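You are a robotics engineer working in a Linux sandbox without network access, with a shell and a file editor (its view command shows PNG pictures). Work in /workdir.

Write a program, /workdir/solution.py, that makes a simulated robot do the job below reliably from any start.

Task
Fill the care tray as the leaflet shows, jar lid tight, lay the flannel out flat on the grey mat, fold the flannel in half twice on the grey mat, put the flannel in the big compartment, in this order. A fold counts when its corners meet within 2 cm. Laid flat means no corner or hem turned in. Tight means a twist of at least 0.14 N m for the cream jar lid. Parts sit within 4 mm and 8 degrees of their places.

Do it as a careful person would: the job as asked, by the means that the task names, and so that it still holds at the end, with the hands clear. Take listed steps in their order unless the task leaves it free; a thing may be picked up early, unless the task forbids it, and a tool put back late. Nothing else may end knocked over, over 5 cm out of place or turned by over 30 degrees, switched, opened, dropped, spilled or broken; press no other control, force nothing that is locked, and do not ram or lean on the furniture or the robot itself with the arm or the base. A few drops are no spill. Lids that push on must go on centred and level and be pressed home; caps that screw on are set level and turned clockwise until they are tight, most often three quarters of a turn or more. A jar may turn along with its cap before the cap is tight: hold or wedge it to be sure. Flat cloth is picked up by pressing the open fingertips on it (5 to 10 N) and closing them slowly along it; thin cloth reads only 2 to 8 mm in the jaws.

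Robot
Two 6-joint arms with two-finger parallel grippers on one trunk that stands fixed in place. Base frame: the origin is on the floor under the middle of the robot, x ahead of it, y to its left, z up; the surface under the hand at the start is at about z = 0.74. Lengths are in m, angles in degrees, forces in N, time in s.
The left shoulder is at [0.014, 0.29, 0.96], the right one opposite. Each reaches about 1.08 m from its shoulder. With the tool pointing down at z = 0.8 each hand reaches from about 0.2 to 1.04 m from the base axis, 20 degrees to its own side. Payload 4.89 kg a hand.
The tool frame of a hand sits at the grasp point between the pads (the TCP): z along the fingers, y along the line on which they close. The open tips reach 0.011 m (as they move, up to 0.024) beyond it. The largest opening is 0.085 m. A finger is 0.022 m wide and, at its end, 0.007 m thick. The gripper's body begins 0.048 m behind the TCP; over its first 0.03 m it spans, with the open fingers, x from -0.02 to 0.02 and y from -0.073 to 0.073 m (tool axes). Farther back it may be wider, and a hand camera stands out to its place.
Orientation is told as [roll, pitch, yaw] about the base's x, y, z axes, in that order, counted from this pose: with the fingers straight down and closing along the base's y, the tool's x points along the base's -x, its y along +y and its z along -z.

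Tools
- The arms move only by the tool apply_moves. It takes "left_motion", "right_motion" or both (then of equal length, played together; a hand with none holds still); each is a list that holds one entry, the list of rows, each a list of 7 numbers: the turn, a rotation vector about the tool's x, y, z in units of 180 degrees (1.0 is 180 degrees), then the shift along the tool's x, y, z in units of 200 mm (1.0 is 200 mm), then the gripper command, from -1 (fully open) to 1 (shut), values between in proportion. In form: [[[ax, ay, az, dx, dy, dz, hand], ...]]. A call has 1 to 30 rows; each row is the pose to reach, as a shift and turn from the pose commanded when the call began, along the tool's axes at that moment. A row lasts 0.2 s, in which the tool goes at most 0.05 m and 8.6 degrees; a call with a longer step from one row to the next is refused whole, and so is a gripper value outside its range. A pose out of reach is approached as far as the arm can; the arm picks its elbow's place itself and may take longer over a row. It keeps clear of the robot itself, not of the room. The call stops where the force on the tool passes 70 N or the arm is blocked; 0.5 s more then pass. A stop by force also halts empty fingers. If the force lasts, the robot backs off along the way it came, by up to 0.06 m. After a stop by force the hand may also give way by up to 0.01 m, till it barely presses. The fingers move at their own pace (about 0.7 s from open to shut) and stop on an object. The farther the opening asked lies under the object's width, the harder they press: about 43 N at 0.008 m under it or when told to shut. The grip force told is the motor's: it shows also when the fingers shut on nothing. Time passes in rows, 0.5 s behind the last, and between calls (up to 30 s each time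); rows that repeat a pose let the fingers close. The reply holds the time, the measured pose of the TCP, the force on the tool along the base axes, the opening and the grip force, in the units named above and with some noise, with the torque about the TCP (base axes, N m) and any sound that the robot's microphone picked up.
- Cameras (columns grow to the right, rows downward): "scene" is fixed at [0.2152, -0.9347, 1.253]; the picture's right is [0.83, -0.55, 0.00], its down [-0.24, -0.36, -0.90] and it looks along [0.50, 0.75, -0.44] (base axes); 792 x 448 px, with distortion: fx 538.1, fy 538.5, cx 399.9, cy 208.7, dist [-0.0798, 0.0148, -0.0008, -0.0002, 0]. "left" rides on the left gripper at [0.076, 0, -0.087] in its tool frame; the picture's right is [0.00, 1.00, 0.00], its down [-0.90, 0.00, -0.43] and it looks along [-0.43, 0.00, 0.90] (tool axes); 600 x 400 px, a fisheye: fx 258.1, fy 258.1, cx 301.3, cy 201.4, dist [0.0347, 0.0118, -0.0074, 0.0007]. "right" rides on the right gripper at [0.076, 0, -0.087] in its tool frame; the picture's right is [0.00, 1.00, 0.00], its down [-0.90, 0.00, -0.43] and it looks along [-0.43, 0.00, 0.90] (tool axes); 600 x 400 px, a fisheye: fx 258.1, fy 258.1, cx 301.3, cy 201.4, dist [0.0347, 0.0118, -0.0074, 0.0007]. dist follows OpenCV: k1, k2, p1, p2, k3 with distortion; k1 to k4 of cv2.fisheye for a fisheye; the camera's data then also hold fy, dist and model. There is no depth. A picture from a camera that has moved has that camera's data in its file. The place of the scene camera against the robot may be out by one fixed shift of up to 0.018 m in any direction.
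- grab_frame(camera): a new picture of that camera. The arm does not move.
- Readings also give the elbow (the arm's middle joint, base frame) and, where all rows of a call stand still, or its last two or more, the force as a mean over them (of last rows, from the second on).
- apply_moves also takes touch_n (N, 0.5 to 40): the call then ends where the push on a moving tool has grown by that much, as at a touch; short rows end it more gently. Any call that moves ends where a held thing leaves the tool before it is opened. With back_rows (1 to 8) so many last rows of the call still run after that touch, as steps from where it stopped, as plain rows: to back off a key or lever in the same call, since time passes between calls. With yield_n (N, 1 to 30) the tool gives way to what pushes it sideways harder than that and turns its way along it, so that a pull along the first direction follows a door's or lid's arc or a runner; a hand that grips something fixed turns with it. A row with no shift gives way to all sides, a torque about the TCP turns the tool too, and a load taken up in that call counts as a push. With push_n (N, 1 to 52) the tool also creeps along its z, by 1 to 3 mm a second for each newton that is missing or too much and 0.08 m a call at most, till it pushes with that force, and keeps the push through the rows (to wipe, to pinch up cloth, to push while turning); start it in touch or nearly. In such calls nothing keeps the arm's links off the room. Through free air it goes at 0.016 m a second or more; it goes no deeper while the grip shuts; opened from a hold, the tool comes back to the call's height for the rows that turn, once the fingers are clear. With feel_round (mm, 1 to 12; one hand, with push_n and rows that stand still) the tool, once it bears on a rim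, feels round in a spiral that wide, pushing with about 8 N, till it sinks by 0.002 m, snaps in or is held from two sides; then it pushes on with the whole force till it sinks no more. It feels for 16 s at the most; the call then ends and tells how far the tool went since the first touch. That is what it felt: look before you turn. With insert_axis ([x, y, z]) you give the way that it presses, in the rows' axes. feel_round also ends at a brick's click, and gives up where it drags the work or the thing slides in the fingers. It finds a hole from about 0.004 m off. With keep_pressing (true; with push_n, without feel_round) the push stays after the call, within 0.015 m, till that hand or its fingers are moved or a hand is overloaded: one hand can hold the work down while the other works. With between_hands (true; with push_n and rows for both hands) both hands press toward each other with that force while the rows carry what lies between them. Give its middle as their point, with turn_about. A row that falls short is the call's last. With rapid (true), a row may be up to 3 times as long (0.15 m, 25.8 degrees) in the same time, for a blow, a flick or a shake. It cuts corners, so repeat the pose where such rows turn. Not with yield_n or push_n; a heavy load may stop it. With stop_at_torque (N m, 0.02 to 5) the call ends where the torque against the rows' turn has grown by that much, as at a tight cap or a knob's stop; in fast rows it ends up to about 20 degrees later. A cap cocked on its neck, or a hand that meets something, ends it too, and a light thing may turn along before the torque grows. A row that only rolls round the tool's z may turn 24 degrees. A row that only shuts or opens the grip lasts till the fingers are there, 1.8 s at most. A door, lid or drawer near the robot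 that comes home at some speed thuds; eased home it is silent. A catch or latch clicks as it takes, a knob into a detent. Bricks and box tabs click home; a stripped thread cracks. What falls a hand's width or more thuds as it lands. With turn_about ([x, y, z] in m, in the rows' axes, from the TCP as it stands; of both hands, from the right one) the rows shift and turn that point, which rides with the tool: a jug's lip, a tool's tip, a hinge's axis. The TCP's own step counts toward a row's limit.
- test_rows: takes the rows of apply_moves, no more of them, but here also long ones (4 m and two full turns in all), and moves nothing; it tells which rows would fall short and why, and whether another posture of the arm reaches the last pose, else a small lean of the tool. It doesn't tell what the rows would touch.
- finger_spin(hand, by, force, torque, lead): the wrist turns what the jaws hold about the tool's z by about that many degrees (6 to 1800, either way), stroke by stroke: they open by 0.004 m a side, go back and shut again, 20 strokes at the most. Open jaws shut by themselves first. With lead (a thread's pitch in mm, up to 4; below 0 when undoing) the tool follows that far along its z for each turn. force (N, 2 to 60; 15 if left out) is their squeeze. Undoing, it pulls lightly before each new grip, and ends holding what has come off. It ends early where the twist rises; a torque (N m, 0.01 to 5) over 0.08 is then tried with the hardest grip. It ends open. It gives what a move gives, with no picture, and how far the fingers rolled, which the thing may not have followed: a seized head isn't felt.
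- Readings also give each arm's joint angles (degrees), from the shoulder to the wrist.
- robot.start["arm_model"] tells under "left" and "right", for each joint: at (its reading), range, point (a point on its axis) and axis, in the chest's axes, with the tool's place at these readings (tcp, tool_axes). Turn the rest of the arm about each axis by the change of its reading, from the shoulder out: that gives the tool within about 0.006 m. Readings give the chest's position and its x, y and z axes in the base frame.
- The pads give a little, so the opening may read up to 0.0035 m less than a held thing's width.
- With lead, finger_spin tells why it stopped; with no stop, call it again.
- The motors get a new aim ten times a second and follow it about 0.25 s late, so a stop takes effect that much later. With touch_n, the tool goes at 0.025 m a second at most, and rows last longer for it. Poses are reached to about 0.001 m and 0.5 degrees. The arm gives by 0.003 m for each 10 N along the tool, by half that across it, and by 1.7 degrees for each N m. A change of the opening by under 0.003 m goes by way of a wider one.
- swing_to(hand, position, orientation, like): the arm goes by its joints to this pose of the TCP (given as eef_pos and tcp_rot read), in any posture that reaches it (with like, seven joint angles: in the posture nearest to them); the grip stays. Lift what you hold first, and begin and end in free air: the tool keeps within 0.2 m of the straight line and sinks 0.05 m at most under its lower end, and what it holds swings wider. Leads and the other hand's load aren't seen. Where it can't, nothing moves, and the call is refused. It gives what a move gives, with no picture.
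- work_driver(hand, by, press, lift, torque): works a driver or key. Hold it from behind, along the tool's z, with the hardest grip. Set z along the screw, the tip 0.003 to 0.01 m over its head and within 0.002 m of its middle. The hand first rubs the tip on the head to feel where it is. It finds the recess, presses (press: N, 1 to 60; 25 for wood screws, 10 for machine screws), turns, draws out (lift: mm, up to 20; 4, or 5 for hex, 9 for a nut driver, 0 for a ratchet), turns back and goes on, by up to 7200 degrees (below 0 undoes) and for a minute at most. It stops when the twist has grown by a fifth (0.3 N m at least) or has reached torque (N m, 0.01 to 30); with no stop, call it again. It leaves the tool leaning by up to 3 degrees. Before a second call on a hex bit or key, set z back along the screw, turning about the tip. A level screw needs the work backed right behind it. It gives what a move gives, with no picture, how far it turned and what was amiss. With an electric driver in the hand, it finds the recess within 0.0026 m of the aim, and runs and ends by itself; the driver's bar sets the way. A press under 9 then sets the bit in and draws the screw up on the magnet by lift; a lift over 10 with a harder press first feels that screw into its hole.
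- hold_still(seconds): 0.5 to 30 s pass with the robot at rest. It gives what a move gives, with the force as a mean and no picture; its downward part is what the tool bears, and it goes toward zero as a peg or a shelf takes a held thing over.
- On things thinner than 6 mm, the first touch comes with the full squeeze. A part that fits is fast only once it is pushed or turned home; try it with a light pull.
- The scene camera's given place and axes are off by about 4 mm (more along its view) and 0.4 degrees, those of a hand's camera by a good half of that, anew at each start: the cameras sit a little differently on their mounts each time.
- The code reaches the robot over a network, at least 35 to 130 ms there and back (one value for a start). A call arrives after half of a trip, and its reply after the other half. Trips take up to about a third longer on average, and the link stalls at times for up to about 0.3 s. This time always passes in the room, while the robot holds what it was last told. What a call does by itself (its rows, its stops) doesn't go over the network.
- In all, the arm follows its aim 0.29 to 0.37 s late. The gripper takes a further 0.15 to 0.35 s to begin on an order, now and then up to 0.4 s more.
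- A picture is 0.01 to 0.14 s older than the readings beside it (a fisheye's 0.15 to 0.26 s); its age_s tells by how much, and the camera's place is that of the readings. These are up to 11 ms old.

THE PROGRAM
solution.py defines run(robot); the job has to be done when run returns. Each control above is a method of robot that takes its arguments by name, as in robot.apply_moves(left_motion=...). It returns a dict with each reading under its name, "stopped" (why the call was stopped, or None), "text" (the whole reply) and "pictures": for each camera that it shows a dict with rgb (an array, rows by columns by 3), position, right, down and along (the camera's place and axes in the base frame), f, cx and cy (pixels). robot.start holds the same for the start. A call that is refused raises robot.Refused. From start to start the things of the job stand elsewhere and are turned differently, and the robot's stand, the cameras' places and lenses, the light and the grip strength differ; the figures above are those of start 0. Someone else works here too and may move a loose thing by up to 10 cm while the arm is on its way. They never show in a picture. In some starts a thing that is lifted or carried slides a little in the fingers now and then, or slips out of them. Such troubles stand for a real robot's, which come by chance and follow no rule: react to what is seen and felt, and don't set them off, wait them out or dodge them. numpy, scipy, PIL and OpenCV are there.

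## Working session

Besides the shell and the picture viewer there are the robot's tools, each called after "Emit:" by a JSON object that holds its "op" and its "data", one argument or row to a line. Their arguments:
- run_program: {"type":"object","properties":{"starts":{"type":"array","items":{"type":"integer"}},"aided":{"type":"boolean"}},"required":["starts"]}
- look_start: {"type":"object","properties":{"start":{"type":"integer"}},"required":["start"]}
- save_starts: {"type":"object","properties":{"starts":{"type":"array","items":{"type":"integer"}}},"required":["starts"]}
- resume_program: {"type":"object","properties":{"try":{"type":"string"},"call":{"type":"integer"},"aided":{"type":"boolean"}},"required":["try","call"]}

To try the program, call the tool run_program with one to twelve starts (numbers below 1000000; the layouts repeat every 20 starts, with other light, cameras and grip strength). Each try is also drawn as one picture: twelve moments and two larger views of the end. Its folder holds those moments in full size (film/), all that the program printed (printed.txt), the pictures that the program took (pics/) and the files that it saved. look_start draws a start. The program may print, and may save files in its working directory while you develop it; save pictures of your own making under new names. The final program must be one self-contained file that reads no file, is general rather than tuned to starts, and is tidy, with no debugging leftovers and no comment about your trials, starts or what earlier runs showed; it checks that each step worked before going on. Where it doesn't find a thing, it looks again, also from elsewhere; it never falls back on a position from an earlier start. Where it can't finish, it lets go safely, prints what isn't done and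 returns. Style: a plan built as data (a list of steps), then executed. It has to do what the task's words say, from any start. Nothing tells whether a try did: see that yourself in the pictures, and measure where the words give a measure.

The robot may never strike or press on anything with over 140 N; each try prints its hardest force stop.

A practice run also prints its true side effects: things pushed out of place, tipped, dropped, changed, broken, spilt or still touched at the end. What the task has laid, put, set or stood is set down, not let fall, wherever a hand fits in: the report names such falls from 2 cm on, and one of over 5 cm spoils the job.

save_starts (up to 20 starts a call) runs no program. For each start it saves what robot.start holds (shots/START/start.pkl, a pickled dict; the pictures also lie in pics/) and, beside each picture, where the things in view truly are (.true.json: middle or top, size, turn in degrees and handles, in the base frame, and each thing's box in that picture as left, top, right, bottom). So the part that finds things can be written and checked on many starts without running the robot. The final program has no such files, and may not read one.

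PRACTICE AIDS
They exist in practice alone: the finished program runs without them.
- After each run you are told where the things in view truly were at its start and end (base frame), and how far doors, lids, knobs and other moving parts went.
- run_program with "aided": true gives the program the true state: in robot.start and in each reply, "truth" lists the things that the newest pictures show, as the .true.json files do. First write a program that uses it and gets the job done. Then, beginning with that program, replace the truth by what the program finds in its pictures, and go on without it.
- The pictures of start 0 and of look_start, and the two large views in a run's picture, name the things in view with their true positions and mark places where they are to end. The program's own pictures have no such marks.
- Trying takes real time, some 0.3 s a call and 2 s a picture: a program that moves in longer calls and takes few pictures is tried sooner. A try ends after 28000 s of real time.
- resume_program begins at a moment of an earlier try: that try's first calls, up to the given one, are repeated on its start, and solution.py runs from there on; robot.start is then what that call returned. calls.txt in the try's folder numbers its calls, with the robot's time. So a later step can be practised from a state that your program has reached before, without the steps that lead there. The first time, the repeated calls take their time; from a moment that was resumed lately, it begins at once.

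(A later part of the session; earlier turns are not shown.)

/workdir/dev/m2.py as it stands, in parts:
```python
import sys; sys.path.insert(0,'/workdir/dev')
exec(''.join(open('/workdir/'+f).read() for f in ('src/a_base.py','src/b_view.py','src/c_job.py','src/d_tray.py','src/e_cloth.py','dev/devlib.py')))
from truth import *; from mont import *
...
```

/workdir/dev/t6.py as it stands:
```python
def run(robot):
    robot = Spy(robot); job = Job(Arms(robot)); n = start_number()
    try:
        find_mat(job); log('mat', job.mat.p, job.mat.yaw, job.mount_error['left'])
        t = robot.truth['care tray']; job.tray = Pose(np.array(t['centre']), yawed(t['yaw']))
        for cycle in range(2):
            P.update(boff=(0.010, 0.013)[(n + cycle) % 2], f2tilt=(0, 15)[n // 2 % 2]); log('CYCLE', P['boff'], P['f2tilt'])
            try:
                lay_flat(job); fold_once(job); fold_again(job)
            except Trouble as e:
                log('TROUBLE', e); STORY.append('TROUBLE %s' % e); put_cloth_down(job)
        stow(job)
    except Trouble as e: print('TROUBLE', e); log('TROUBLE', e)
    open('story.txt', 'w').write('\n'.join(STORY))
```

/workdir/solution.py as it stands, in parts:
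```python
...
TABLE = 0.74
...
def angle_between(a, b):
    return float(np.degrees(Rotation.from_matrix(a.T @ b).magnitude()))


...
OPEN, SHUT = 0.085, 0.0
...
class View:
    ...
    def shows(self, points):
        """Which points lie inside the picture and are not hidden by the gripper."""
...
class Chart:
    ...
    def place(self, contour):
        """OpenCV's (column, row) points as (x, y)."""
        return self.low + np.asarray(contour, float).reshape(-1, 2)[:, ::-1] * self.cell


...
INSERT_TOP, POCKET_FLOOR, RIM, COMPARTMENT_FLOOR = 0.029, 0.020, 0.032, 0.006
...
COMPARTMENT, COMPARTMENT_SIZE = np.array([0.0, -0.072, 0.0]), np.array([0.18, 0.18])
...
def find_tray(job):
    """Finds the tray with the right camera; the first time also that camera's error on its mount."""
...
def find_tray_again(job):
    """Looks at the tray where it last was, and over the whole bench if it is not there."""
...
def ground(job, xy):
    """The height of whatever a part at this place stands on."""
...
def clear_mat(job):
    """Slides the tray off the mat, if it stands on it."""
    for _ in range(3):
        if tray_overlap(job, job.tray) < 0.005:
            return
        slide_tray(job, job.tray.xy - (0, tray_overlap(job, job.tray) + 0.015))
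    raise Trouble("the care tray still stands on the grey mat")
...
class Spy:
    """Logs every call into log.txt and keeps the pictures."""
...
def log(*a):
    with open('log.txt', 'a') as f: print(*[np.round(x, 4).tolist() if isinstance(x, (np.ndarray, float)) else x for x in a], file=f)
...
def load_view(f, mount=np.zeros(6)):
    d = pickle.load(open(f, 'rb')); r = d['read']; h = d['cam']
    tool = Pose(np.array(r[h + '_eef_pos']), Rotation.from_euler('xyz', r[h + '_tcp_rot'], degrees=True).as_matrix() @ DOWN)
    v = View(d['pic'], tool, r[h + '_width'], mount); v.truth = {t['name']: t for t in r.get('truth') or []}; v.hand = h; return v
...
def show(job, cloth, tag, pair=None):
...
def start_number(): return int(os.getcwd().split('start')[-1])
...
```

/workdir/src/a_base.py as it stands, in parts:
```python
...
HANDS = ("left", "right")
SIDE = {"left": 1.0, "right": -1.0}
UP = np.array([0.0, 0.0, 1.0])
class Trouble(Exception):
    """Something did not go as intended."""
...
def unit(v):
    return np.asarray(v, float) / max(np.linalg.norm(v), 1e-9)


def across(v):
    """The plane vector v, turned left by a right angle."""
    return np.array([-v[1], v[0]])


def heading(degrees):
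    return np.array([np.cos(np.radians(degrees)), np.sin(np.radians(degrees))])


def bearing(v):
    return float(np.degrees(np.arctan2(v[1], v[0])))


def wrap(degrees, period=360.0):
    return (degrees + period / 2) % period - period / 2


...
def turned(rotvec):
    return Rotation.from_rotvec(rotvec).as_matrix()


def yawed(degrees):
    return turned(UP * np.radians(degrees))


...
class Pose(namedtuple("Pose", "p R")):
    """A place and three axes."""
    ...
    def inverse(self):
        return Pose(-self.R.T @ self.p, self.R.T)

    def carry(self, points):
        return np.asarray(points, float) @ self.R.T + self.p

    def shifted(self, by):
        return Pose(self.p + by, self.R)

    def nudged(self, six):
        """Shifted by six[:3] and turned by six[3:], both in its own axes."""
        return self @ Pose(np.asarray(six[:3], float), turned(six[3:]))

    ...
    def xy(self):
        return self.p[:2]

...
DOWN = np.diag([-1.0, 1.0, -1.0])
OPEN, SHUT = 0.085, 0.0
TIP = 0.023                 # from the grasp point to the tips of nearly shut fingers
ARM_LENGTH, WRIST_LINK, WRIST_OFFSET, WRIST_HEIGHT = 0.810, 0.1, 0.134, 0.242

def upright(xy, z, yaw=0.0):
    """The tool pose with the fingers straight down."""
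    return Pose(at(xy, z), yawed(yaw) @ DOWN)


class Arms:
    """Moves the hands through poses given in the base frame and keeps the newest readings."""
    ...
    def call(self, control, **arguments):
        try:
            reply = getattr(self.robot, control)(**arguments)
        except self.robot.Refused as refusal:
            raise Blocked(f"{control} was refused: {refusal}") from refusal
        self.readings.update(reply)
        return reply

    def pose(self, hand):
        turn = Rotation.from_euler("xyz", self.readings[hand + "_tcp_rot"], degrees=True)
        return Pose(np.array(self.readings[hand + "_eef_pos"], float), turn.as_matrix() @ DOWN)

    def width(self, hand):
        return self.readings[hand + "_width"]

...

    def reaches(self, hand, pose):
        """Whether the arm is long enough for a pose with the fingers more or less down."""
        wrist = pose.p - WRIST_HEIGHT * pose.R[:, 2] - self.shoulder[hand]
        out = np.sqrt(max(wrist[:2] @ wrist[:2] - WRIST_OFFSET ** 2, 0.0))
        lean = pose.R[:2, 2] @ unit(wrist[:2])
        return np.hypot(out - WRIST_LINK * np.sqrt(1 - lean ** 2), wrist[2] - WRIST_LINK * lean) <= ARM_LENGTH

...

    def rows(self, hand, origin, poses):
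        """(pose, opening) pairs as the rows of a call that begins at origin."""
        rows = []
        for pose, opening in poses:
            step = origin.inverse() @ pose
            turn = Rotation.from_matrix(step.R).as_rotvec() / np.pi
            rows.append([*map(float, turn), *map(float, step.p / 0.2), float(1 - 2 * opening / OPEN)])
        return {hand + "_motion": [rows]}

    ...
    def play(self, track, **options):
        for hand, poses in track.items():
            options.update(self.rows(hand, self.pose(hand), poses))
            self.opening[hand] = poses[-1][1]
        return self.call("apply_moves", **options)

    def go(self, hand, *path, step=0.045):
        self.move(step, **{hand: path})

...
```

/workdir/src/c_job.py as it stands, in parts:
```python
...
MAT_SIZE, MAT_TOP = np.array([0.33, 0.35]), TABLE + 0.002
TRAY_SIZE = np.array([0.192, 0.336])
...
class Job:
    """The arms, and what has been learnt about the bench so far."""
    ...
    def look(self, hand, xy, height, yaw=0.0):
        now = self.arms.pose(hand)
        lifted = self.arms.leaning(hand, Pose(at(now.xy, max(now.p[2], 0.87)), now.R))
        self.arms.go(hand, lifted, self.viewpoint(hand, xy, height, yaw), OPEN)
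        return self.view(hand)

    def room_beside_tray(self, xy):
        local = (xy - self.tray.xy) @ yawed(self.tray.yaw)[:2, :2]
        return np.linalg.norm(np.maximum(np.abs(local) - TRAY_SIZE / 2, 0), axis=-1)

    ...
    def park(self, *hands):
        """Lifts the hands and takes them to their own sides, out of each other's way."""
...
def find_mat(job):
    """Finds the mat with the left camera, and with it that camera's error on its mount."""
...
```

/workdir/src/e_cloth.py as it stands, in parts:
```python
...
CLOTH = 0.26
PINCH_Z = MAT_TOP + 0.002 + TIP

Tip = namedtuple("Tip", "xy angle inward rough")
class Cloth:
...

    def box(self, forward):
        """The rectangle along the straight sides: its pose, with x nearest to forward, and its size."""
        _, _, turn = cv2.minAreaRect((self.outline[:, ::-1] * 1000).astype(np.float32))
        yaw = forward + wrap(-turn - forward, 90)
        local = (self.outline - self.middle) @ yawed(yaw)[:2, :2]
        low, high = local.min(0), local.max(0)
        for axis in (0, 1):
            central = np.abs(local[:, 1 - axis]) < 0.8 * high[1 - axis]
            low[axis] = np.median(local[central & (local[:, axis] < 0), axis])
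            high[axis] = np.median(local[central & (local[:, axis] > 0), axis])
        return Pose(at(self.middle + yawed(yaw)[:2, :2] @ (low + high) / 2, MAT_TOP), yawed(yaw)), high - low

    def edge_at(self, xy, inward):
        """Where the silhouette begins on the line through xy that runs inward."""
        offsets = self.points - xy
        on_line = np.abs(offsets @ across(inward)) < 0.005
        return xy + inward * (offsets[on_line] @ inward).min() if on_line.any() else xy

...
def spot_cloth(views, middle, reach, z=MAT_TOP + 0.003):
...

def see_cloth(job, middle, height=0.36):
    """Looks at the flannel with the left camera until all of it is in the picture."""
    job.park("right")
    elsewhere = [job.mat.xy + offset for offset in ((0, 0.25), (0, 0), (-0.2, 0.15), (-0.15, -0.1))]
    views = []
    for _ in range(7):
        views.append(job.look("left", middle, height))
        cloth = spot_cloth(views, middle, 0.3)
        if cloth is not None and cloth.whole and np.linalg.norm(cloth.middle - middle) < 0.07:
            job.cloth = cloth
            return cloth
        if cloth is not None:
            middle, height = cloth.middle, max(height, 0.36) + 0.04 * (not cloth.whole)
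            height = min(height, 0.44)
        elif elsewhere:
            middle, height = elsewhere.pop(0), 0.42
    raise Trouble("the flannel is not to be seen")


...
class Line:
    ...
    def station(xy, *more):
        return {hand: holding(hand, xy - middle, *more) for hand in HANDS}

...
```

```bash
cd /workdir && cp src/e_cloth.py dev/e_cloth_old.py && python3 - <<'EOF'
s = open('src/a_base.py').read()
def rep(a, b, n=1):
    global s
    assert s.count(a) == n, (a, s.count(a))
    s = s.replace(a, b)
def cut(start, end, new):
    global s
    i = s.index(start); j = s.index(end, i) if end else len(s)
    s = s[:i] + new + s[j:]
rep('ARM_LENGTH, WRIST_LINK, WRIST_OFFSET, WRIST_HEIGHT = 0.810, 0.1, 0.134, 0.242', 'ARM_FOLDED, ARM_STRETCHED = 0.165, 0.810\nWRIST_LINK, WRIST_OFFSET, WRIST_HEIGHT = 0.1, 0.134, 0.242')
cut('    def reaches(', '    def rows(', '''    def stretch(self, hand, pose):
        """The distance from shoulder to wrist for a pose with the fingers more or less down."""
        wrist = pose.p - WRIST_HEIGHT * pose.R[:, 2] - self.shoulder[hand]
        out = np.sqrt(max(wrist[:2] @ wrist[:2] - WRIST_OFFSET ** 2, 0.0))
        lean = pose.R[:2, 2] @ unit(wrist[:2])
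        return np.hypot(out - WRIST_LINK * np.sqrt(1 - lean ** 2), wrist[2] - WRIST_LINK * lean)

    def reaches(self, hand, pose):
        return ARM_FOLDED <= self.stretch(hand, pose) <= ARM_STRETCHED

    def leaning(self, hand, pose):
        """The pose, with the fingers leant outward or inward as far as it takes to reach it."""
        axis = at(across(unit(pose.xy - self.shoulder[hand][:2])), 0) * np.sign(0.5 - self.stretch(hand, pose))
        for degrees in range(0, 46):
            leant = Pose(pose.p, turned(axis * np.radians(degrees)) @ pose.R)
            if self.reaches(hand, leant):
                break
        return leant

''')
open('src/a_base.py', 'w').write(s)

s = open('src/e_cloth.py').read()
cut('def see_cloth(', None, '''def hand_for(job, xy):
    return "right" if xy[1] < job.mat.p[1] - 0.15 else "left"


def see_cloth(job, middle, height=0.36):
    """Looks at the flannel, from the side on which it lies, until all of it is in the picture."""
    elsewhere = [job.mat.xy + offset for offset in ((0, 0.25), (0, 0), (-0.2, 0.15), (-0.15, -0.1), (0, -0.35))]
    views = []
    for _ in range(8):
        hand = hand_for(job, middle)
        job.park(*(other for other in HANDS if other != hand))
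        views.append(job.look(hand, middle, height))
        cloth = spot_cloth(views, middle, 0.3)
        if cloth is not None and cloth.whole and np.linalg.norm(cloth.middle - middle) < 0.07:
            job.cloth = cloth
            return cloth
        if cloth is not None:
            middle, height = cloth.middle, min(max(height, 0.36) + 0.04 * (not cloth.whole), 0.44)
        elif elsewhere:
            middle, height = elsewhere.pop(0), 0.42
    raise Trouble("the flannel is not to be seen")


# ---------------------------------------------------------------- holding the flannel

P = dict(rounds=10, bare=0.004, low=0.002, ltilt=25, stilt=20, aoff=0.0, share=1.0, force=False)


@dataclass
class Nip:
    """Where and how a hand pinches the cloth."""
    xy: np.ndarray                      # midway between the open fingertips
    closing: np.ndarray                 # the line on which they close
    opening: float
    sweep: float = 0.0                  # at 0.5 the hand moves so that the finger on the closing side stays put
    tipping: tuple = (0.0, 0.0)         # toward where and by how many degrees the gripper leans
    yaw: float = 0.0                    # of the two yaws that suit, the hand takes the one nearer to this

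    @property
    def axes(self):
        yaw = self.yaw + wrap(bearing(self.closing) - 90 - self.yaw, 180)
        return leant(self.tipping) @ yawed(yaw) @ DOWN


def leant(toward):
    """The turn that leans an upright thing toward a plane vector, by as many degrees as that is long."""
    return turned(np.radians(at(across(toward), 0)))


def fingertips_at(arms, hand, place, axes):
    """The tool pose that has the shut fingertips at that place."""
    axes = arms.leaning(hand, Pose(place - TIP * axes[:, 2], axes)).R
    return Pose(place - TIP * axes[:, 2], axes)


def holding_cloth(job, hand):
    return job.arms.opening[hand] == SHUT and job.arms.width(hand) > 0.0007


def press_through(job, track, push):
    """Plays rows with the fingertips pressed down, and goes on where cloth that shifts in the jaws stops the call."""
    while all(track.values()):
        stop = job.arms.play(track, push_n=push)["stopped"]
        if not stop or "left the tool" not in stop:
            return
        track = {hand: rows[int(stop.split()[3]):] for hand, rows in track.items()}


def pinch(job, nips, until=SHUT, hover=0.1):
    """Presses the fingertips on the cloth and shuts them; tells whether every hand has caught it."""
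    arms = job.arms

    def above(hand, height):
        nip = nips[hand]
        corner = 0.011 * abs(nip.axes[2, 0])
        return fingertips_at(arms, hand, at(nip.xy, ground(job, nip.xy) + corner + height), nip.axes)

    arms.move(**{hand: [nips[hand].opening, above(hand, hover)] for hand in nips})
    arms.move(0.03, **{hand: [above(hand, min(hover, 0.017))] for hand in nips})
    arms.move(0.005, **{hand: [above(hand, 0.003)] for hand in nips})
    count = int((min(nip.opening for nip in nips.values()) - until) / 0.0033) + 1
    press_through(job, {hand: [(arms.pose(hand).shifted(at(nip.closing, 0) * nip.sweep * (nip.opening - opening)), opening)
                               for opening in [nip.opening] * 3 + [*np.linspace(nip.opening, until, count), until]]
                        for hand, nip in nips.items()}, 8)
    return all(holding_cloth(job, hand) for hand in nips)


def lift_off(job, hands):
    """Draws the hands back along their fingers and sets them upright."""
    arms = job.arms
    paths = {}
    for hand in hands:
        back = arms.pose(hand).nudged((0, 0, -0.025, 0, 0, 0))
        paths[hand] = [back, arms.leaning(hand, upright(back.xy, max(back.p[2], 0.88), back.yaw))]
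    arms.move(0.03, **paths)


def let_go(job, hands, onward=np.zeros(2)):
    """Opens the fingers, strokes on along the cloth and lifts the hands."""
    arms = job.arms
    arms.move(0.01, **{hand: [0.03, arms.pose(hand).shifted(at(onward, 0))] for hand in hands})
    lift_off(job, hands)


def unpinch(job, nips):
    """Undoes a swept pinch with the fingertips pressed on the cloth, which draws the pleat out again."""
    shares = np.r_[0, 0, 0, np.linspace(0, 1, 10), 1]
    press_through(job, {hand: [(job.arms.pose(hand).shifted(-0.8 * opening * at(nip.closing, 0)), opening)
                               for opening in shares * (nip.opening + 0.008)] for hand, nip in nips.items()}, 7)
    lift_off(job, nips)


class Line:
    """Both hands holding the flannel, moved together as the two ends of a line."""

    def __init__(self, job, nips):
        self.job, self.arms, self.nips = job, job.arms, nips
        left, right = (nips[hand].xy + nips[hand].sweep * nips[hand].opening * nips[hand].closing for hand in HANDS)
        self.middle, self.span = (left + right) / 2, np.linalg.norm(left - right)
        self.turn = wrap(bearing(left - right) - 90)
        for hand in HANDS:
            nips[hand].yaw = self.turn - SIDE[hand] * 50

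    def at(self, middle, height, turn=0.0, tipping=(0.0, 0.0), slack=0.0):
        """The hands' poses with the fingertips that high over the mat."""
        return {hand: fingertips_at(self.arms, hand,
                                    at(middle + SIDE[hand] * (self.span - slack) / 2 * heading(turn + 90), MAT_TOP + height),
                                    leant(tipping) @ yawed(turn - self.turn) @ self.nips[hand].axes) for hand in HANDS}

    def move(self, step, *stations):
        self.arms.move(step, **{hand: [station[hand] for station in stations] for hand in HANDS})
        if not all(holding_cloth(self.job, hand) for hand in HANDS):
            raise Trouble("the flannel slipped out of the fingers")

    def pull_taut(self, middle, height):
        for _ in range(2):
            apart = self.at(middle, height, slack=max(-0.11, self.span - 1.42 * CLOTH))
            track = self.arms.track({hand: [apart[hand]] for hand in HANDS}, 0.002)
            taut = self.arms.play({hand: rows[:30] for hand, rows in track.items()}, touch_n=2.5)["stopped"]
            self.span = np.linalg.norm(np.subtract(*(self.arms.pose(hand).carry((0, 0, TIP)) for hand in HANDS)))
            if taut:
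                break


def draw_out(job, hand):
    """Draws the flannel that hangs from one hand out over the mat, so that it lies as a kite."""
    arms = job.arms
    middle = job.mat.xy + (-0.06, 0.06 - 0.02 * SIDE[hand])

    def over_mat(y, z):
        return arms.leaning(hand, upright(middle + (0, SIDE[hand] * y), z, -90 * SIDE[hand]))

    now = arms.pose(hand)
    clear = 1.1 if job.room_beside_tray(now.xy) < 0.05 else 0.98
    arms.go(hand, arms.leaning(hand, upright(now.xy, max(now.p[2], clear), now.yaw)), over_mat(-0.15, 1.15))
    arms.go(hand, over_mat(-0.15, 1.11), over_mat(0.12, 0.80), over_mat(0.17, MAT_TOP + TIP + 0.007), step=0.03)
    let_go(job, [hand])


def put_cloth_down(job):
    """After a mishap: lays down whatever still hangs from a hand, and takes the hands away."""
    arms = job.arms
    for attempt in range(5):
        holder = next((hand for hand in HANDS if holding_cloth(job, hand) and arms.pose(hand).p[2] > 0.81), None)
        others = [hand for hand in HANDS if hand != holder]
        try:
            arms.move(**{hand: [max(arms.opening[hand], 0.03)] for hand in others})
            if attempt:
                away = unit(arms.pose("left").xy - arms.pose("right").xy)
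                arms.move(0.02, **{hand: [arms.pose(hand).shifted(at(0.03 * SIDE[hand] * away, 0.03))] for hand in HANDS})
            job.park(*others)
            return holder and draw_out(job, holder)
        except Blocked as blocked:
            log("BLOCKED AGAIN", blocked)
    raise Trouble("the hands cannot get clear")


# ---------------------------------------------------------------- laying the flannel flat

def drag_out(job, tip):
    """Hangs the flannel from one tip and draws it out."""
    hand = hand_for(job, tip.xy)
    job.park(*(other for other in HANDS if other != hand))
    if not pinch(job, {hand: Nip(tip.xy + 0.016 * tip.inward, across(tip.inward), 0.034)}):
        raise Trouble("the flannel was not caught")
    draw_out(job, hand)


def spread(job, cloth, tips, neat):
    """Lifts the flannel by two tips, pulls it taut between them and draws it out over the mat.

    A neat spread takes a clean hem just inside its corners, lays it down the way it lay and smooths the pleats out.
    """
    left, right = sorted(tips, key=lambda tip: -tip.xy[1])
    along = unit(left.xy - right.xy)
    inward = across(along) * np.sign(across(along) @ (cloth.middle - left.xy))
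    nips = {}
    for hand, tip in zip(HANDS, (left, right)):
        sideways = -SIDE[hand] * along
        side_hem = cloth.edge_at(tip.xy + 0.02 * sideways + 0.013 * inward, sideways)
        hem = cloth.edge_at(side_hem + 0.024 * sideways, inward)
        nips[hand] = Nip(hem + 0.013 * inward, sideways, 0.032, 0.5) if neat else Nip(tip.xy + 0.016 * tip.inward, inward, 0.034)
    line = Line(job, nips)
    if not pinch(job, nips):
        raise Trouble("the flannel was not caught")
    way = heading(180 if neat and inward[0] > 0 else 0)
    lane, high = job.mat.xy + (0, 0.005 if neat else 0.05), 0.288 if neat else 0.358
    start, end = (lane - 0.23 * way, lane + 0.1 * way) if way[0] > 0 else (lane - 0.16 * way, lane + 0.135 * way)
    line.span -= 0.008
    line.move(0.04, *(line.at(line.middle + share ** 1.5 * (start - line.middle), 0.035 + share * (high - 0.035),
                              line.turn * (1 - share ** 2)) for share in np.linspace(0, 1, 5)))
    line.pull_taut(start, high)
    line.span -= 0.006
    line.move(0.03, line.at(start + 0.01 * way, high - 0.03), line.at(end - 0.05 * way, 0.03), line.at(end, 0.004))
    log("SPREAD", neat, way[0], line.span)
    if neat:
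        unpinch(job, nips)
    else:
        let_go(job, HANDS)


def within_grasp(job, hand, xy):
    """Whether a hand gets down there, clear of the tray and of the leaflet behind the mat."""
    return (job.room_beside_tray(xy) > 0.035 and xy[0] < job.mat.p[0] + MAT_SIZE[0] / 2 + 0.005
            and np.linalg.norm(xy - job.arms.shoulder[hand][:2]) < 0.97)


def best_pair(job, cloth, shunned):
    """The two tips that are most likely the ends of one hem, and how far they are from looking so."""
    best = (np.inf, None)
    for a in cloth.tips:
        for b in cloth.tips:
            length = np.linalg.norm(a.xy - b.xy)
            along = unit(a.xy - b.xy)
            if not (0.78 * CLOTH < length < 1.25 * CLOTH and along[1] > 0.6
                    and within_grasp(job, "left", a.xy) and within_grasp(job, "right", b.xy)):
                continue
            side = (cloth.points - a.xy) @ across(along)
            beyond = min((side > 0.005).mean(), (side < -0.005).mean())
            cost = abs(length - CLOTH) / 0.02 + beyond / 0.04 + max(0, abs(along[0]) - 0.5)
            cost += sum(max(0, abs(tip.angle - 90) - 8) / 25 + min(tip.rough, 30) / 25 + 2 * shunned(tip) for tip in (a, b))
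            if cost < best[0]:
                best = (cost, (a, b))
    return best


def best_tip(job, cloth, shunned):
    """The sharpest tip within grasp; where there is none, a spot on the flannel that is clear of the tray's walls."""
    tips = [tip for tip in cloth.tips if within_grasp(job, hand_for(job, tip.xy), tip.xy)]
    if tips:
        return min(tips, key=lambda tip: tip.angle + 40 * shunned(tip) + 40 * (tip.xy[1] > job.mat.p[1] + 0.15))
    depth = cv2.distanceTransform(cloth.mask, cv2.DIST_L2, 3)[cloth.mask > 0] * cloth.chart.cell
    local = job.tray.inverse().carry(np.c_[cloth.points, np.zeros(len(depth))])[:, :2] - COMPARTMENT[:2]
    room = np.maximum(job.room_beside_tray(cloth.points), (COMPARTMENT_SIZE / 2 - np.abs(local)).min(1))
    return Tip(cloth.points[np.minimum(depth, room - 0.015).argmax()] - 0.016 * heading(0), 180, heading(0), 0)


def lies_flat(job, cloth):
    """Whether the whole square shows, with its corners out, and all of it is on the mat."""
    box, size = cloth.box(job.mat.yaw)
    ideal = box.carry([(x * size[0] / 2, y * size[1] / 2, 0) for x, y in ((-1, -1), (-1, 1), (1, 1), (1, -1))])
    corners = cloth.corners(box.yaw)
    on_mat = np.abs(job.mat.inverse().carry(np.c_[corners, np.zeros(4)])[:, :2]) < MAT_SIZE / 2
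    log("flat?", cloth.share, size, np.linalg.norm(corners - ideal[:, :2], axis=1), on_mat.all())
    return (cloth.share > P["share"] and size.min() > CLOTH - 0.004 and on_mat.all()
            and np.linalg.norm(corners - ideal[:, :2], axis=1).max() < 0.012)


def lay_flat(job):
    """Works the flannel out, round by round, until the whole square shows on the mat."""
    middle = job.mat.xy + (0, 0.26) if job.cloth is None else job.cloth.middle
    tried = []

    def shunned(tip):
        return sum(np.linalg.norm(tip.xy - xy) < 0.015 for xy in tried)

    for attempt in range(P["rounds"]):
        cloth = see_cloth(job, middle)
        if lies_flat(job, cloth) or P["force"] and attempt == P["rounds"] - 1 and cloth.share > 0.95:
            return show(job, cloth, "FLAT")
        cost, tips = best_pair(job, cloth, shunned)
        if cost > 9 or cloth.share < 0.3:
            tips = [best_tip(job, cloth, shunned)]
        show(job, cloth, "%.1f" % cost, tips)
        try:
            if len(tips) == 1:
                drag_out(job, *tips)
            else:
                square = all(abs(tip.angle - 90) < 20 for tip in tips)
                spread(job, cloth, tips, cloth.share > (0.55 if square else 0.8))
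            tried = []
        except Trouble as trouble:
            log("MISSED", trouble)
            STORY.append("x" + str(trouble)[-12:])
            tried += [tip.xy for tip in tips]
            put_cloth_down(job)
        middle = job.mat.xy - (0.03, -0.03)
    raise Trouble("the flannel does not lie flat")


# ---------------------------------------------------------------- folding the flannel

SPINE = 20                  # the bearing at which the first fold is laid: both arms can work on it there


def hang_in_half(job, nips, turn, way, end, end_height):
    """Lifts the cloth by two nips, so that it hangs in half, and lays it down so; the leading half ends underneath."""
    line = Line(job, nips)
    if not pinch(job, nips):
        raise Trouble("the flannel was not caught")
    high, start = CLOTH / 2 + 0.017, end - 0.18 * way
    line.move(0.02, *(line.at(line.middle + share * (start - line.middle), high, line.turn + share * (turn - line.turn))
                      for share in np.linspace(0, 1, 8)))
    log("HANG", job.arms.width("left"), job.arms.width("right"))
    line.move(0.015, line.at(start + 0.015 * way, high - 0.037, turn), line.at(end - 0.04 * way, 0.027, turn, 20 * way),
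              line.at(end, end_height, turn, 20 * way))
    let_go(job, HANDS, 0.015 * way)
    return see_cloth(job, end - 0.06 * way, 0.28)


def fold_once(job):
    """Folds the square by the middles of its side hems, with the lower half a little longer so that it can be caught."""
    cloth = see_cloth(job, job.cloth.middle, 0.33)
    box, _ = cloth.box(job.mat.yaw)
    forward, left = box.R[:2, 0], box.R[:2, 1]
    near_right, near_left, far_left, far_right = cloth.corners(box.yaw)
    nips = {}
    for hand, far, near in (("left", far_left, near_left), ("right", far_right, near_right)):
        inward = -SIDE[hand] * left
        nips[hand] = Nip(cloth.edge_at((far + near - P["bare"] * forward) / 2, inward) + 0.014 * inward, forward, 0.034)
    way = heading(SPINE - 90)
    cloth = hang_in_half(job, nips, SPINE - 90, way, job.mat.xy + (-0.01, 0) + 0.055 * way, 0.007)
    show(job, cloth, "fold1")
    _, size = cloth.box(SPINE)
    if np.abs(size - (CLOTH, CLOTH / 2)).max() > 0.02:
        raise Trouble("the first fold is not neat")


def fold_again(job):
    """Folds the strip by its middle; the left hand leans so as to catch the lower layer where it shows."""
    cloth = job.cloth
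    box, _ = cloth.box(SPINE)
    along, left = box.R[:2, 0], box.R[:2, 1]
    middle = box.xy + P["aoff"] * along
    nips = {"left": Nip(cloth.edge_at(middle, -left) - (P["low"] + 0.01) * left, along, 0.034, tipping=P["ltilt"] * left),
            "right": Nip(cloth.edge_at(middle, left) + 0.012 * left, along, 0.034, tipping=-15 * left)}
    cloth = hang_in_half(job, nips, box.yaw, -along, job.mat.xy - 0.07 * along, 0.014)
    show(job, cloth, "fold2")
    _, size = cloth.box(SPINE)
    if np.abs(size - CLOTH / 2).max() > 0.025:
        raise Trouble("the second fold is not neat")


def pinch_layers(job, hand, edge, inward, yaw):
    """Gathers all layers at an edge: the first nip bares the lowest layer, and the second takes it along."""
    def nip(outer, inner, tilt):
        return {hand: Nip(edge + inward * (outer + inner) / 2, inward, inner - outer, 0.5, -tilt * inward, yaw)}

    pinch(job, nip(-0.004, 0.033, 0), until=0.017)
    job.arms.go(hand, job.arms.pose(hand).shifted(0.008 * UP))
    if not pinch(job, nip(0.007, 0.035, 1.5), hover=0.01):
        raise Trouble("the folded flannel was not caught")


def stow(job):
    """Carries the folded flannel by its spine and draws it over the tray's wall into the big compartment."""
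    arms, cloth = job.arms, job.cloth
    job.park("left")
    find_tray_again(job)
    box, _ = cloth.box(SPINE)
    inward = box.R[:2, 0]
    pinch_layers(job, "right", cloth.edge_at(box.xy, inward), inward, SPINE - 90)
    yaw = wrap(job.tray.yaw, 90)
    way, middle = heading(yaw - 90), job.tray.carry(COMPARTMENT)[:2]
    wall, rim = middle - way * TRAY_SIZE[0] / 2, job.tray.p[2] + RIM

    def past_wall(distance, height, lean=0):
        return fingertips_at(arms, "right", at(wall + distance * way, rim + height), leant(lean * way) @ yawed(yaw) @ DOWN)

    here = arms.pose("right")
    arms.go("right", upright(here.xy + 0.02 * inward, 0.84, here.yaw), upright(here.xy + 0.05 * inward, 0.91, here.yaw),
            past_wall(-0.05, 0.11), step=0.025)
    arms.go("right", past_wall(-0.04, 0.085), past_wall(0.0, 0.085), past_wall(0.04, 0.073, P["stilt"] / 2), past_wall(0.072, 0.042, P["stilt"]),
            past_wall(0.11, 0.01, P["stilt"]), past_wall(0.144, COMPARTMENT_FLOOR - RIM + 0.011, P["stilt"]), step=0.012)
    if not holding_cloth(job, "right"):
        raise Trouble("the flannel slipped out of the fingers")
    let_go(job, ["right"])
    cloth = see_cloth(job, middle, 0.28)
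    show(job, cloth, "stowed")
''')
rep("PINCH_Z = MAT_TOP + 0.002 + TIP\n", "")
open('src/e_cloth.py', 'w').write(s)
open('dev/t6.py', 'w').write('''def run(robot):
    robot = Spy(robot); job = Job(Arms(robot)); n = start_number()
    try:
        find_mat(job); log('mat', job.mat.p, job.mat.yaw, job.mount_error['left'])
        find_tray(job); clear_mat(job); log('tray', job.tray.p, job.tray.yaw, job.mount_error['right'])
        for cycle in range(2):
            P.update(force=True, rounds=8, bare=(0.002, 0.006)[(n + cycle) % 2], stilt=(15, 30)[n // 2 % 2]); log('CYCLE', P['bare'], P['stilt']); STORY.append('CYCLE %s %s' % (P['bare'], P['stilt']))
            try:
                lay_flat(job); fold_once(job); fold_again(job); stow(job)
            except Trouble as e:
                log('TROUBLE', e); STORY.append('TROUBLE %s' % e); put_cloth_down(job)
    except Trouble as e: print('TROUBLE', e); log('TROUBLE', e)
    finally: open('story.txt', 'w').write('\\n'.join(STORY))
''')
EOF
dev/mk t6 && python3 -m pyflakes solution.py 2>/dev/null | head; cat dev/story.py; grep -n "def park" -A10 src/c_job.py
```

```text
import sys,re,glob
for d in sorted(glob.glob(f'/workdir/runs/{sys.argv[1]}_start*')):
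    out=[]
    for l in open(d+'/log.txt'):
        w=l.split()
        if not w: continue
        if w[0]=='SHOW':
            if w[2] in('FLAT','fold1','fold2','stowed'): out.append('['+' '.join(w[2:w.index('FL')] if 'FL' in w else w[2:])+']')
            else: out.append(w[3][2:]+'('+w[2]+')')
        elif w[0]=='SPREAD': out[-1]+=('N' if w[1]=='True' else 'R')+('+' if float(w[2])>0 else '-')
        elif w[0]=='MISSED': out[-1]+='x'
        elif w[0]=='BLOCKED': out[-1]+='!slip' if 'left the tool' in l else '!force' if '70 N' in l else '!short' if 'fell short' in l else '!'+l[8:40]
        elif w[0] in('TROUBLE','CYCLE'): out.append('\n    '+l.strip()[:60])
        elif w[0]=='LOC': out.append(l[10:].strip().replace(' ',''))
    print(d[-2:],' '.join(out))
43:    def park(self, *hands):
44-        """Lifts the hands and takes them to their own sides, out of each other's way."""
45-        paths = {}
46-        for hand in hands:
47-            now = self.arms.pose(hand)
48-            lifted = self.arms.leaning(hand, upright(now.xy, max(now.p[2], 0.93), now.yaw))
49-            paths[hand] = [lifted, self.rest_pose(hand)]
50-        if any(np.linalg.norm(self.arms.pose(hand).p - path[-1].p) > 0.03 for hand, path in paths.items()):
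51-            self.arms.move(**paths)
52-
53-
```

```bash
cd /workdir && cat > dev/mock.py <<'EOF'
import sys, os, glob, pickle; sys.path.insert(0, '/workdir'); sys.path.insert(0, '/workdir/dev')
os.makedirs('/tmp/mock_start20', exist_ok=True); os.chdir('/tmp/mock_start20')
from solution import *
import solution, truth as T
class Mock:
    class Refused(Exception): pass
    def __init__(s):
        s.start = dict(T.start(0)); s.r = {k: v for k, v in s.start.items() if k not in ('pictures', 'truth')}; s.truth = {}; s.n = 0; s.pic = None
    def apply_moves(s, **kw):
        for h in HANDS:
            if h + '_motion' in kw:
                rows = np.array(kw[h + '_motion'][0]); assert 1 <= len(rows) <= 30, len(rows)
                o = Pose(np.array(s.r[h + '_eef_pos']), Rotation.from_euler('xyz', s.r[h + '_tcp_rot'], degrees=True).as_matrix() @ DOWN); prev = o
                for r in rows:
                    p = o @ Pose(r[3:6] * 0.2, turned(r[:3] * np.pi)); assert np.linalg.norm(p.p - prev.p) <= 0.05 and angle_between(p.R, prev.R) <= 8.6 and abs(r[6]) <= 1; prev = p
                s.r[h + '_eef_pos'] = p.p; s.r[h + '_tcp_rot'] = Rotation.from_matrix(p.R @ DOWN).as_euler('xyz', degrees=True); s.r[h + '_width'] = max(0.002, (1 - r[6]) / 2 * OPEN)
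                if VERB: print(h[0], len(rows), np.round(p.p, 3), np.round(s.r[h + '_tcp_rot']), round(s.r[h + '_width'], 3), {k: v for k, v in kw.items() if 'motion' not in k} or '')
        return dict(s.r, stopped=None, text='')
    def grab_frame(s, camera): return {'pictures': {camera: s.pic}}
VERB = False
def setup(run='026_start20'):
    m = Mock(); job = Job(Arms(m)); job.mat = Pose(np.array([0.628, 0.045, MAT_TOP]), np.eye(3)); job.tray = Pose(np.array([0.859, -0.38, TABLE]), yawed(-175))
    return m, job
def cloth_of(f):
    v = load_view(f); return spot_cloth([v], np.array([0.62, 0.05]), 0.3)
EOF
python3 - <<'EOF'
exec(open('/workdir/dev/mock.py').read())
print(sorted(os.path.basename(f) for f in glob.glob('/workdir/runs/026_start20/p*.pkl')))
fs = sorted(glob.glob('/workdir/runs/026_start20/p*.pkl')); cl = [cloth_of(f) for f in fs]; print([c and round(c.share, 2) for c in cl])
flat = next(c for c in cl if c and c.share > 0.95); half = next(c for c in cl if c and 0.45 < c.share < 0.6); quarter = [c for c in cl if c and c.share < 0.33][-1]
m, job = setup(); seq = [flat, half, quarter, quarter]
def fake(job, *a): job.cloth = seq.pop(0); return job.cloth
solution.see_cloth = fake; solution.find_tray_again = lambda job: None
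job.cloth = flat; VERB = False
spread(job, flat, best_pair(job, flat, lambda t: 0)[1], True); spread(job, flat, best_pair(job, flat, lambda t: 0)[1], False); drag_out(job, flat.tips[0]); put_cloth_down(job); print(lies_flat(job, flat))
job.tray = Pose(quarter.box(0)[0].p - yawed(-90) @ COMPARTMENT, yawed(-90)); print(best_tip(job, quarter, lambda t: 0), quarter.middle); job.tray = Pose(np.array([0.859, -0.38, TABLE]), yawed(-175))
fold_once(job); VERB = True; fold_again(job); stow(job)
EOF
```

```text
['p002.pkl', 'p004.pkl', 'p006.pkl', 'p017.pkl', 'p019.pkl', 'p025.pkl', 'p031.pkl']
[1.0, 1.02, 1.02, 0.53, 0.54, 0.13, 0.28]
True
Tip(xy=array([0.6  , 0.047]), angle=180, inward=array([1., 0.]), rough=0) [0.61923488 0.04499921]
l 13 [0.594 0.113 0.867] [ -0. -25. -70.] 0.034 
r 13 [ 0.638 -0.006  0.867] [  0. -15. 110.] 0.034 
l 3 [0.594 0.113 0.784] [  0. -25. -70.] 0.034 
r 3 [ 0.638 -0.006  0.784] [ -0. -15. 110.] 0.034 
l 3 [0.594 0.113 0.77 ] [  0. -25. -70.] 0.034 
r 3 [ 0.638 -0.006  0.77 ] [  0. -15. 110.] 0.034 
l 15 [0.594 0.113 0.77 ] [  0. -25. -70.] 0.002 {'push_n': 8}
r 15 [ 0.638 -0.006  0.77 ] [  0. -15. 110.] 0.002 {'push_n': 8}
l 15 [0.709 0.144 0.91 ] [  0. -25. -70.] 0.002 
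r 15 [0.753 0.025 0.911] [  0. -15. 110.] 0.002 
l 17 [0.533 0.08  0.776] [ 22. -23. -79.] 0.002 
r 17 [ 0.576 -0.04   0.777] [-21. -14. 115.] 0.002 
l 3 [0.519 0.075 0.776] [ 22. -23. -79.] 0.03 
r 3 [ 0.562 -0.045  0.777] [-21. -14. 115.] 0.03 
l 5 [0.508 0.082 0.88 ] [  0.   0. -70.] 0.03 
r 5 [ 0.557 -0.054  0.88 ] [  0.   0. 110.] 0.03 
l 13 [0.48  0.525 1.02 ] [0. 0. 0.] 0.03 
r 23 [0.57  0.022 0.865] [  0.   0. -64.] 0.037 
r 3 [0.57  0.022 0.782] [  0.   0. -64.] 0.037 
r 3 [0.57  0.022 0.768] [  0.   0. -64.] 0.037 
r 11 [0.579 0.026 0.768] [  0.   0. -64.] 0.017 {'push_n': 8}
r 1 [0.579 0.026 0.776] [  0.   0. -64.] 0.017 
r 2 [0.575 0.024 0.775] [  1.   0. -64.] 0.028 
r 1 [0.575 0.024 0.775] [  2.   0. -64.] 0.028 
r 2 [0.575 0.024 0.768] [  2.   0. -64.] 0.028 
r 13 [0.588 0.031 0.768] [  2.   0. -64.] 0.002 {'push_n': 8}
r 19 [ 0.84  -0.163  0.905] [0. 0. 5.] 0.002 
r 25 [ 0.858 -0.364  0.779] [20.  0.  5.] 0.002 
r 2 [ 0.858 -0.364  0.779] [20.  0.  5.] 0.03 
r 4 [ 0.858 -0.372  0.88 ] [-0.  0.  5.] 0.03 
```

```bash
cd /workdir && python3 - <<'EOF'
s = open('src/e_cloth.py').read()
i = s.index('    def box(self'); j = s.index('    def edge_at(')
s = s[:i] + '''    def sides(self, yaw):
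        """In axes turned by yaw, the offsets of the near, right, far and left side, each without its ends."""
        local = (self.outline - self.middle) @ yawed(yaw)[:2, :2]
        central = np.abs(local) < 0.8 * np.percentile(np.abs(local), 85, axis=0)
        return [local[central[:, 1 - axis] & (sign * local[:, axis] > 0), axis] for sign in (-1, 1) for axis in (0, 1)]

    def box(self, forward):
        """The rectangle along the straight sides: its pose, with x nearest to forward, and its size."""
        yaw = min(forward + np.arange(-45, 45, 0.25), key=lambda yaw: np.mean(
            np.concatenate([np.abs(side - np.median(side)) for side in self.sides(yaw)])))
        low, high = np.reshape([np.median(side) for side in self.sides(yaw)], (2, 2))
        return Pose(at(self.middle + yawed(yaw)[:2, :2] @ (low + high) / 2, MAT_TOP), yawed(yaw)), high - low

''' + s[j:]
open('src/e_cloth.py', 'w').write(s)
EOF
dev/mk t6; python3 - <<'EOF'
exec(open('/workdir/dev/mock.py').read())
import time
for f in sorted(glob.glob('/workdir/runs/026_start20/p*.pkl')):
    c = cloth_of(f); t=time.time(); b, s = c.box(20); print(round(c.share,2), b.yaw, s.round(4), round(time.time()-t,2))
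EOF
```

```text
1.0 1.5 [0.2593 0.2593] 0.07
1.02 1.75 [0.2639 0.2598] 0.07
1.02 1.75 [0.2633 0.2596] 0.07
0.53 21.5 [0.2665 0.1354] 0.06
0.54 21.75 [0.2661 0.1351] 0.07
0.13 31.25 [0.051  0.1185] 0.06
0.28 24.75 [0.1349 0.1401] 0.06
```

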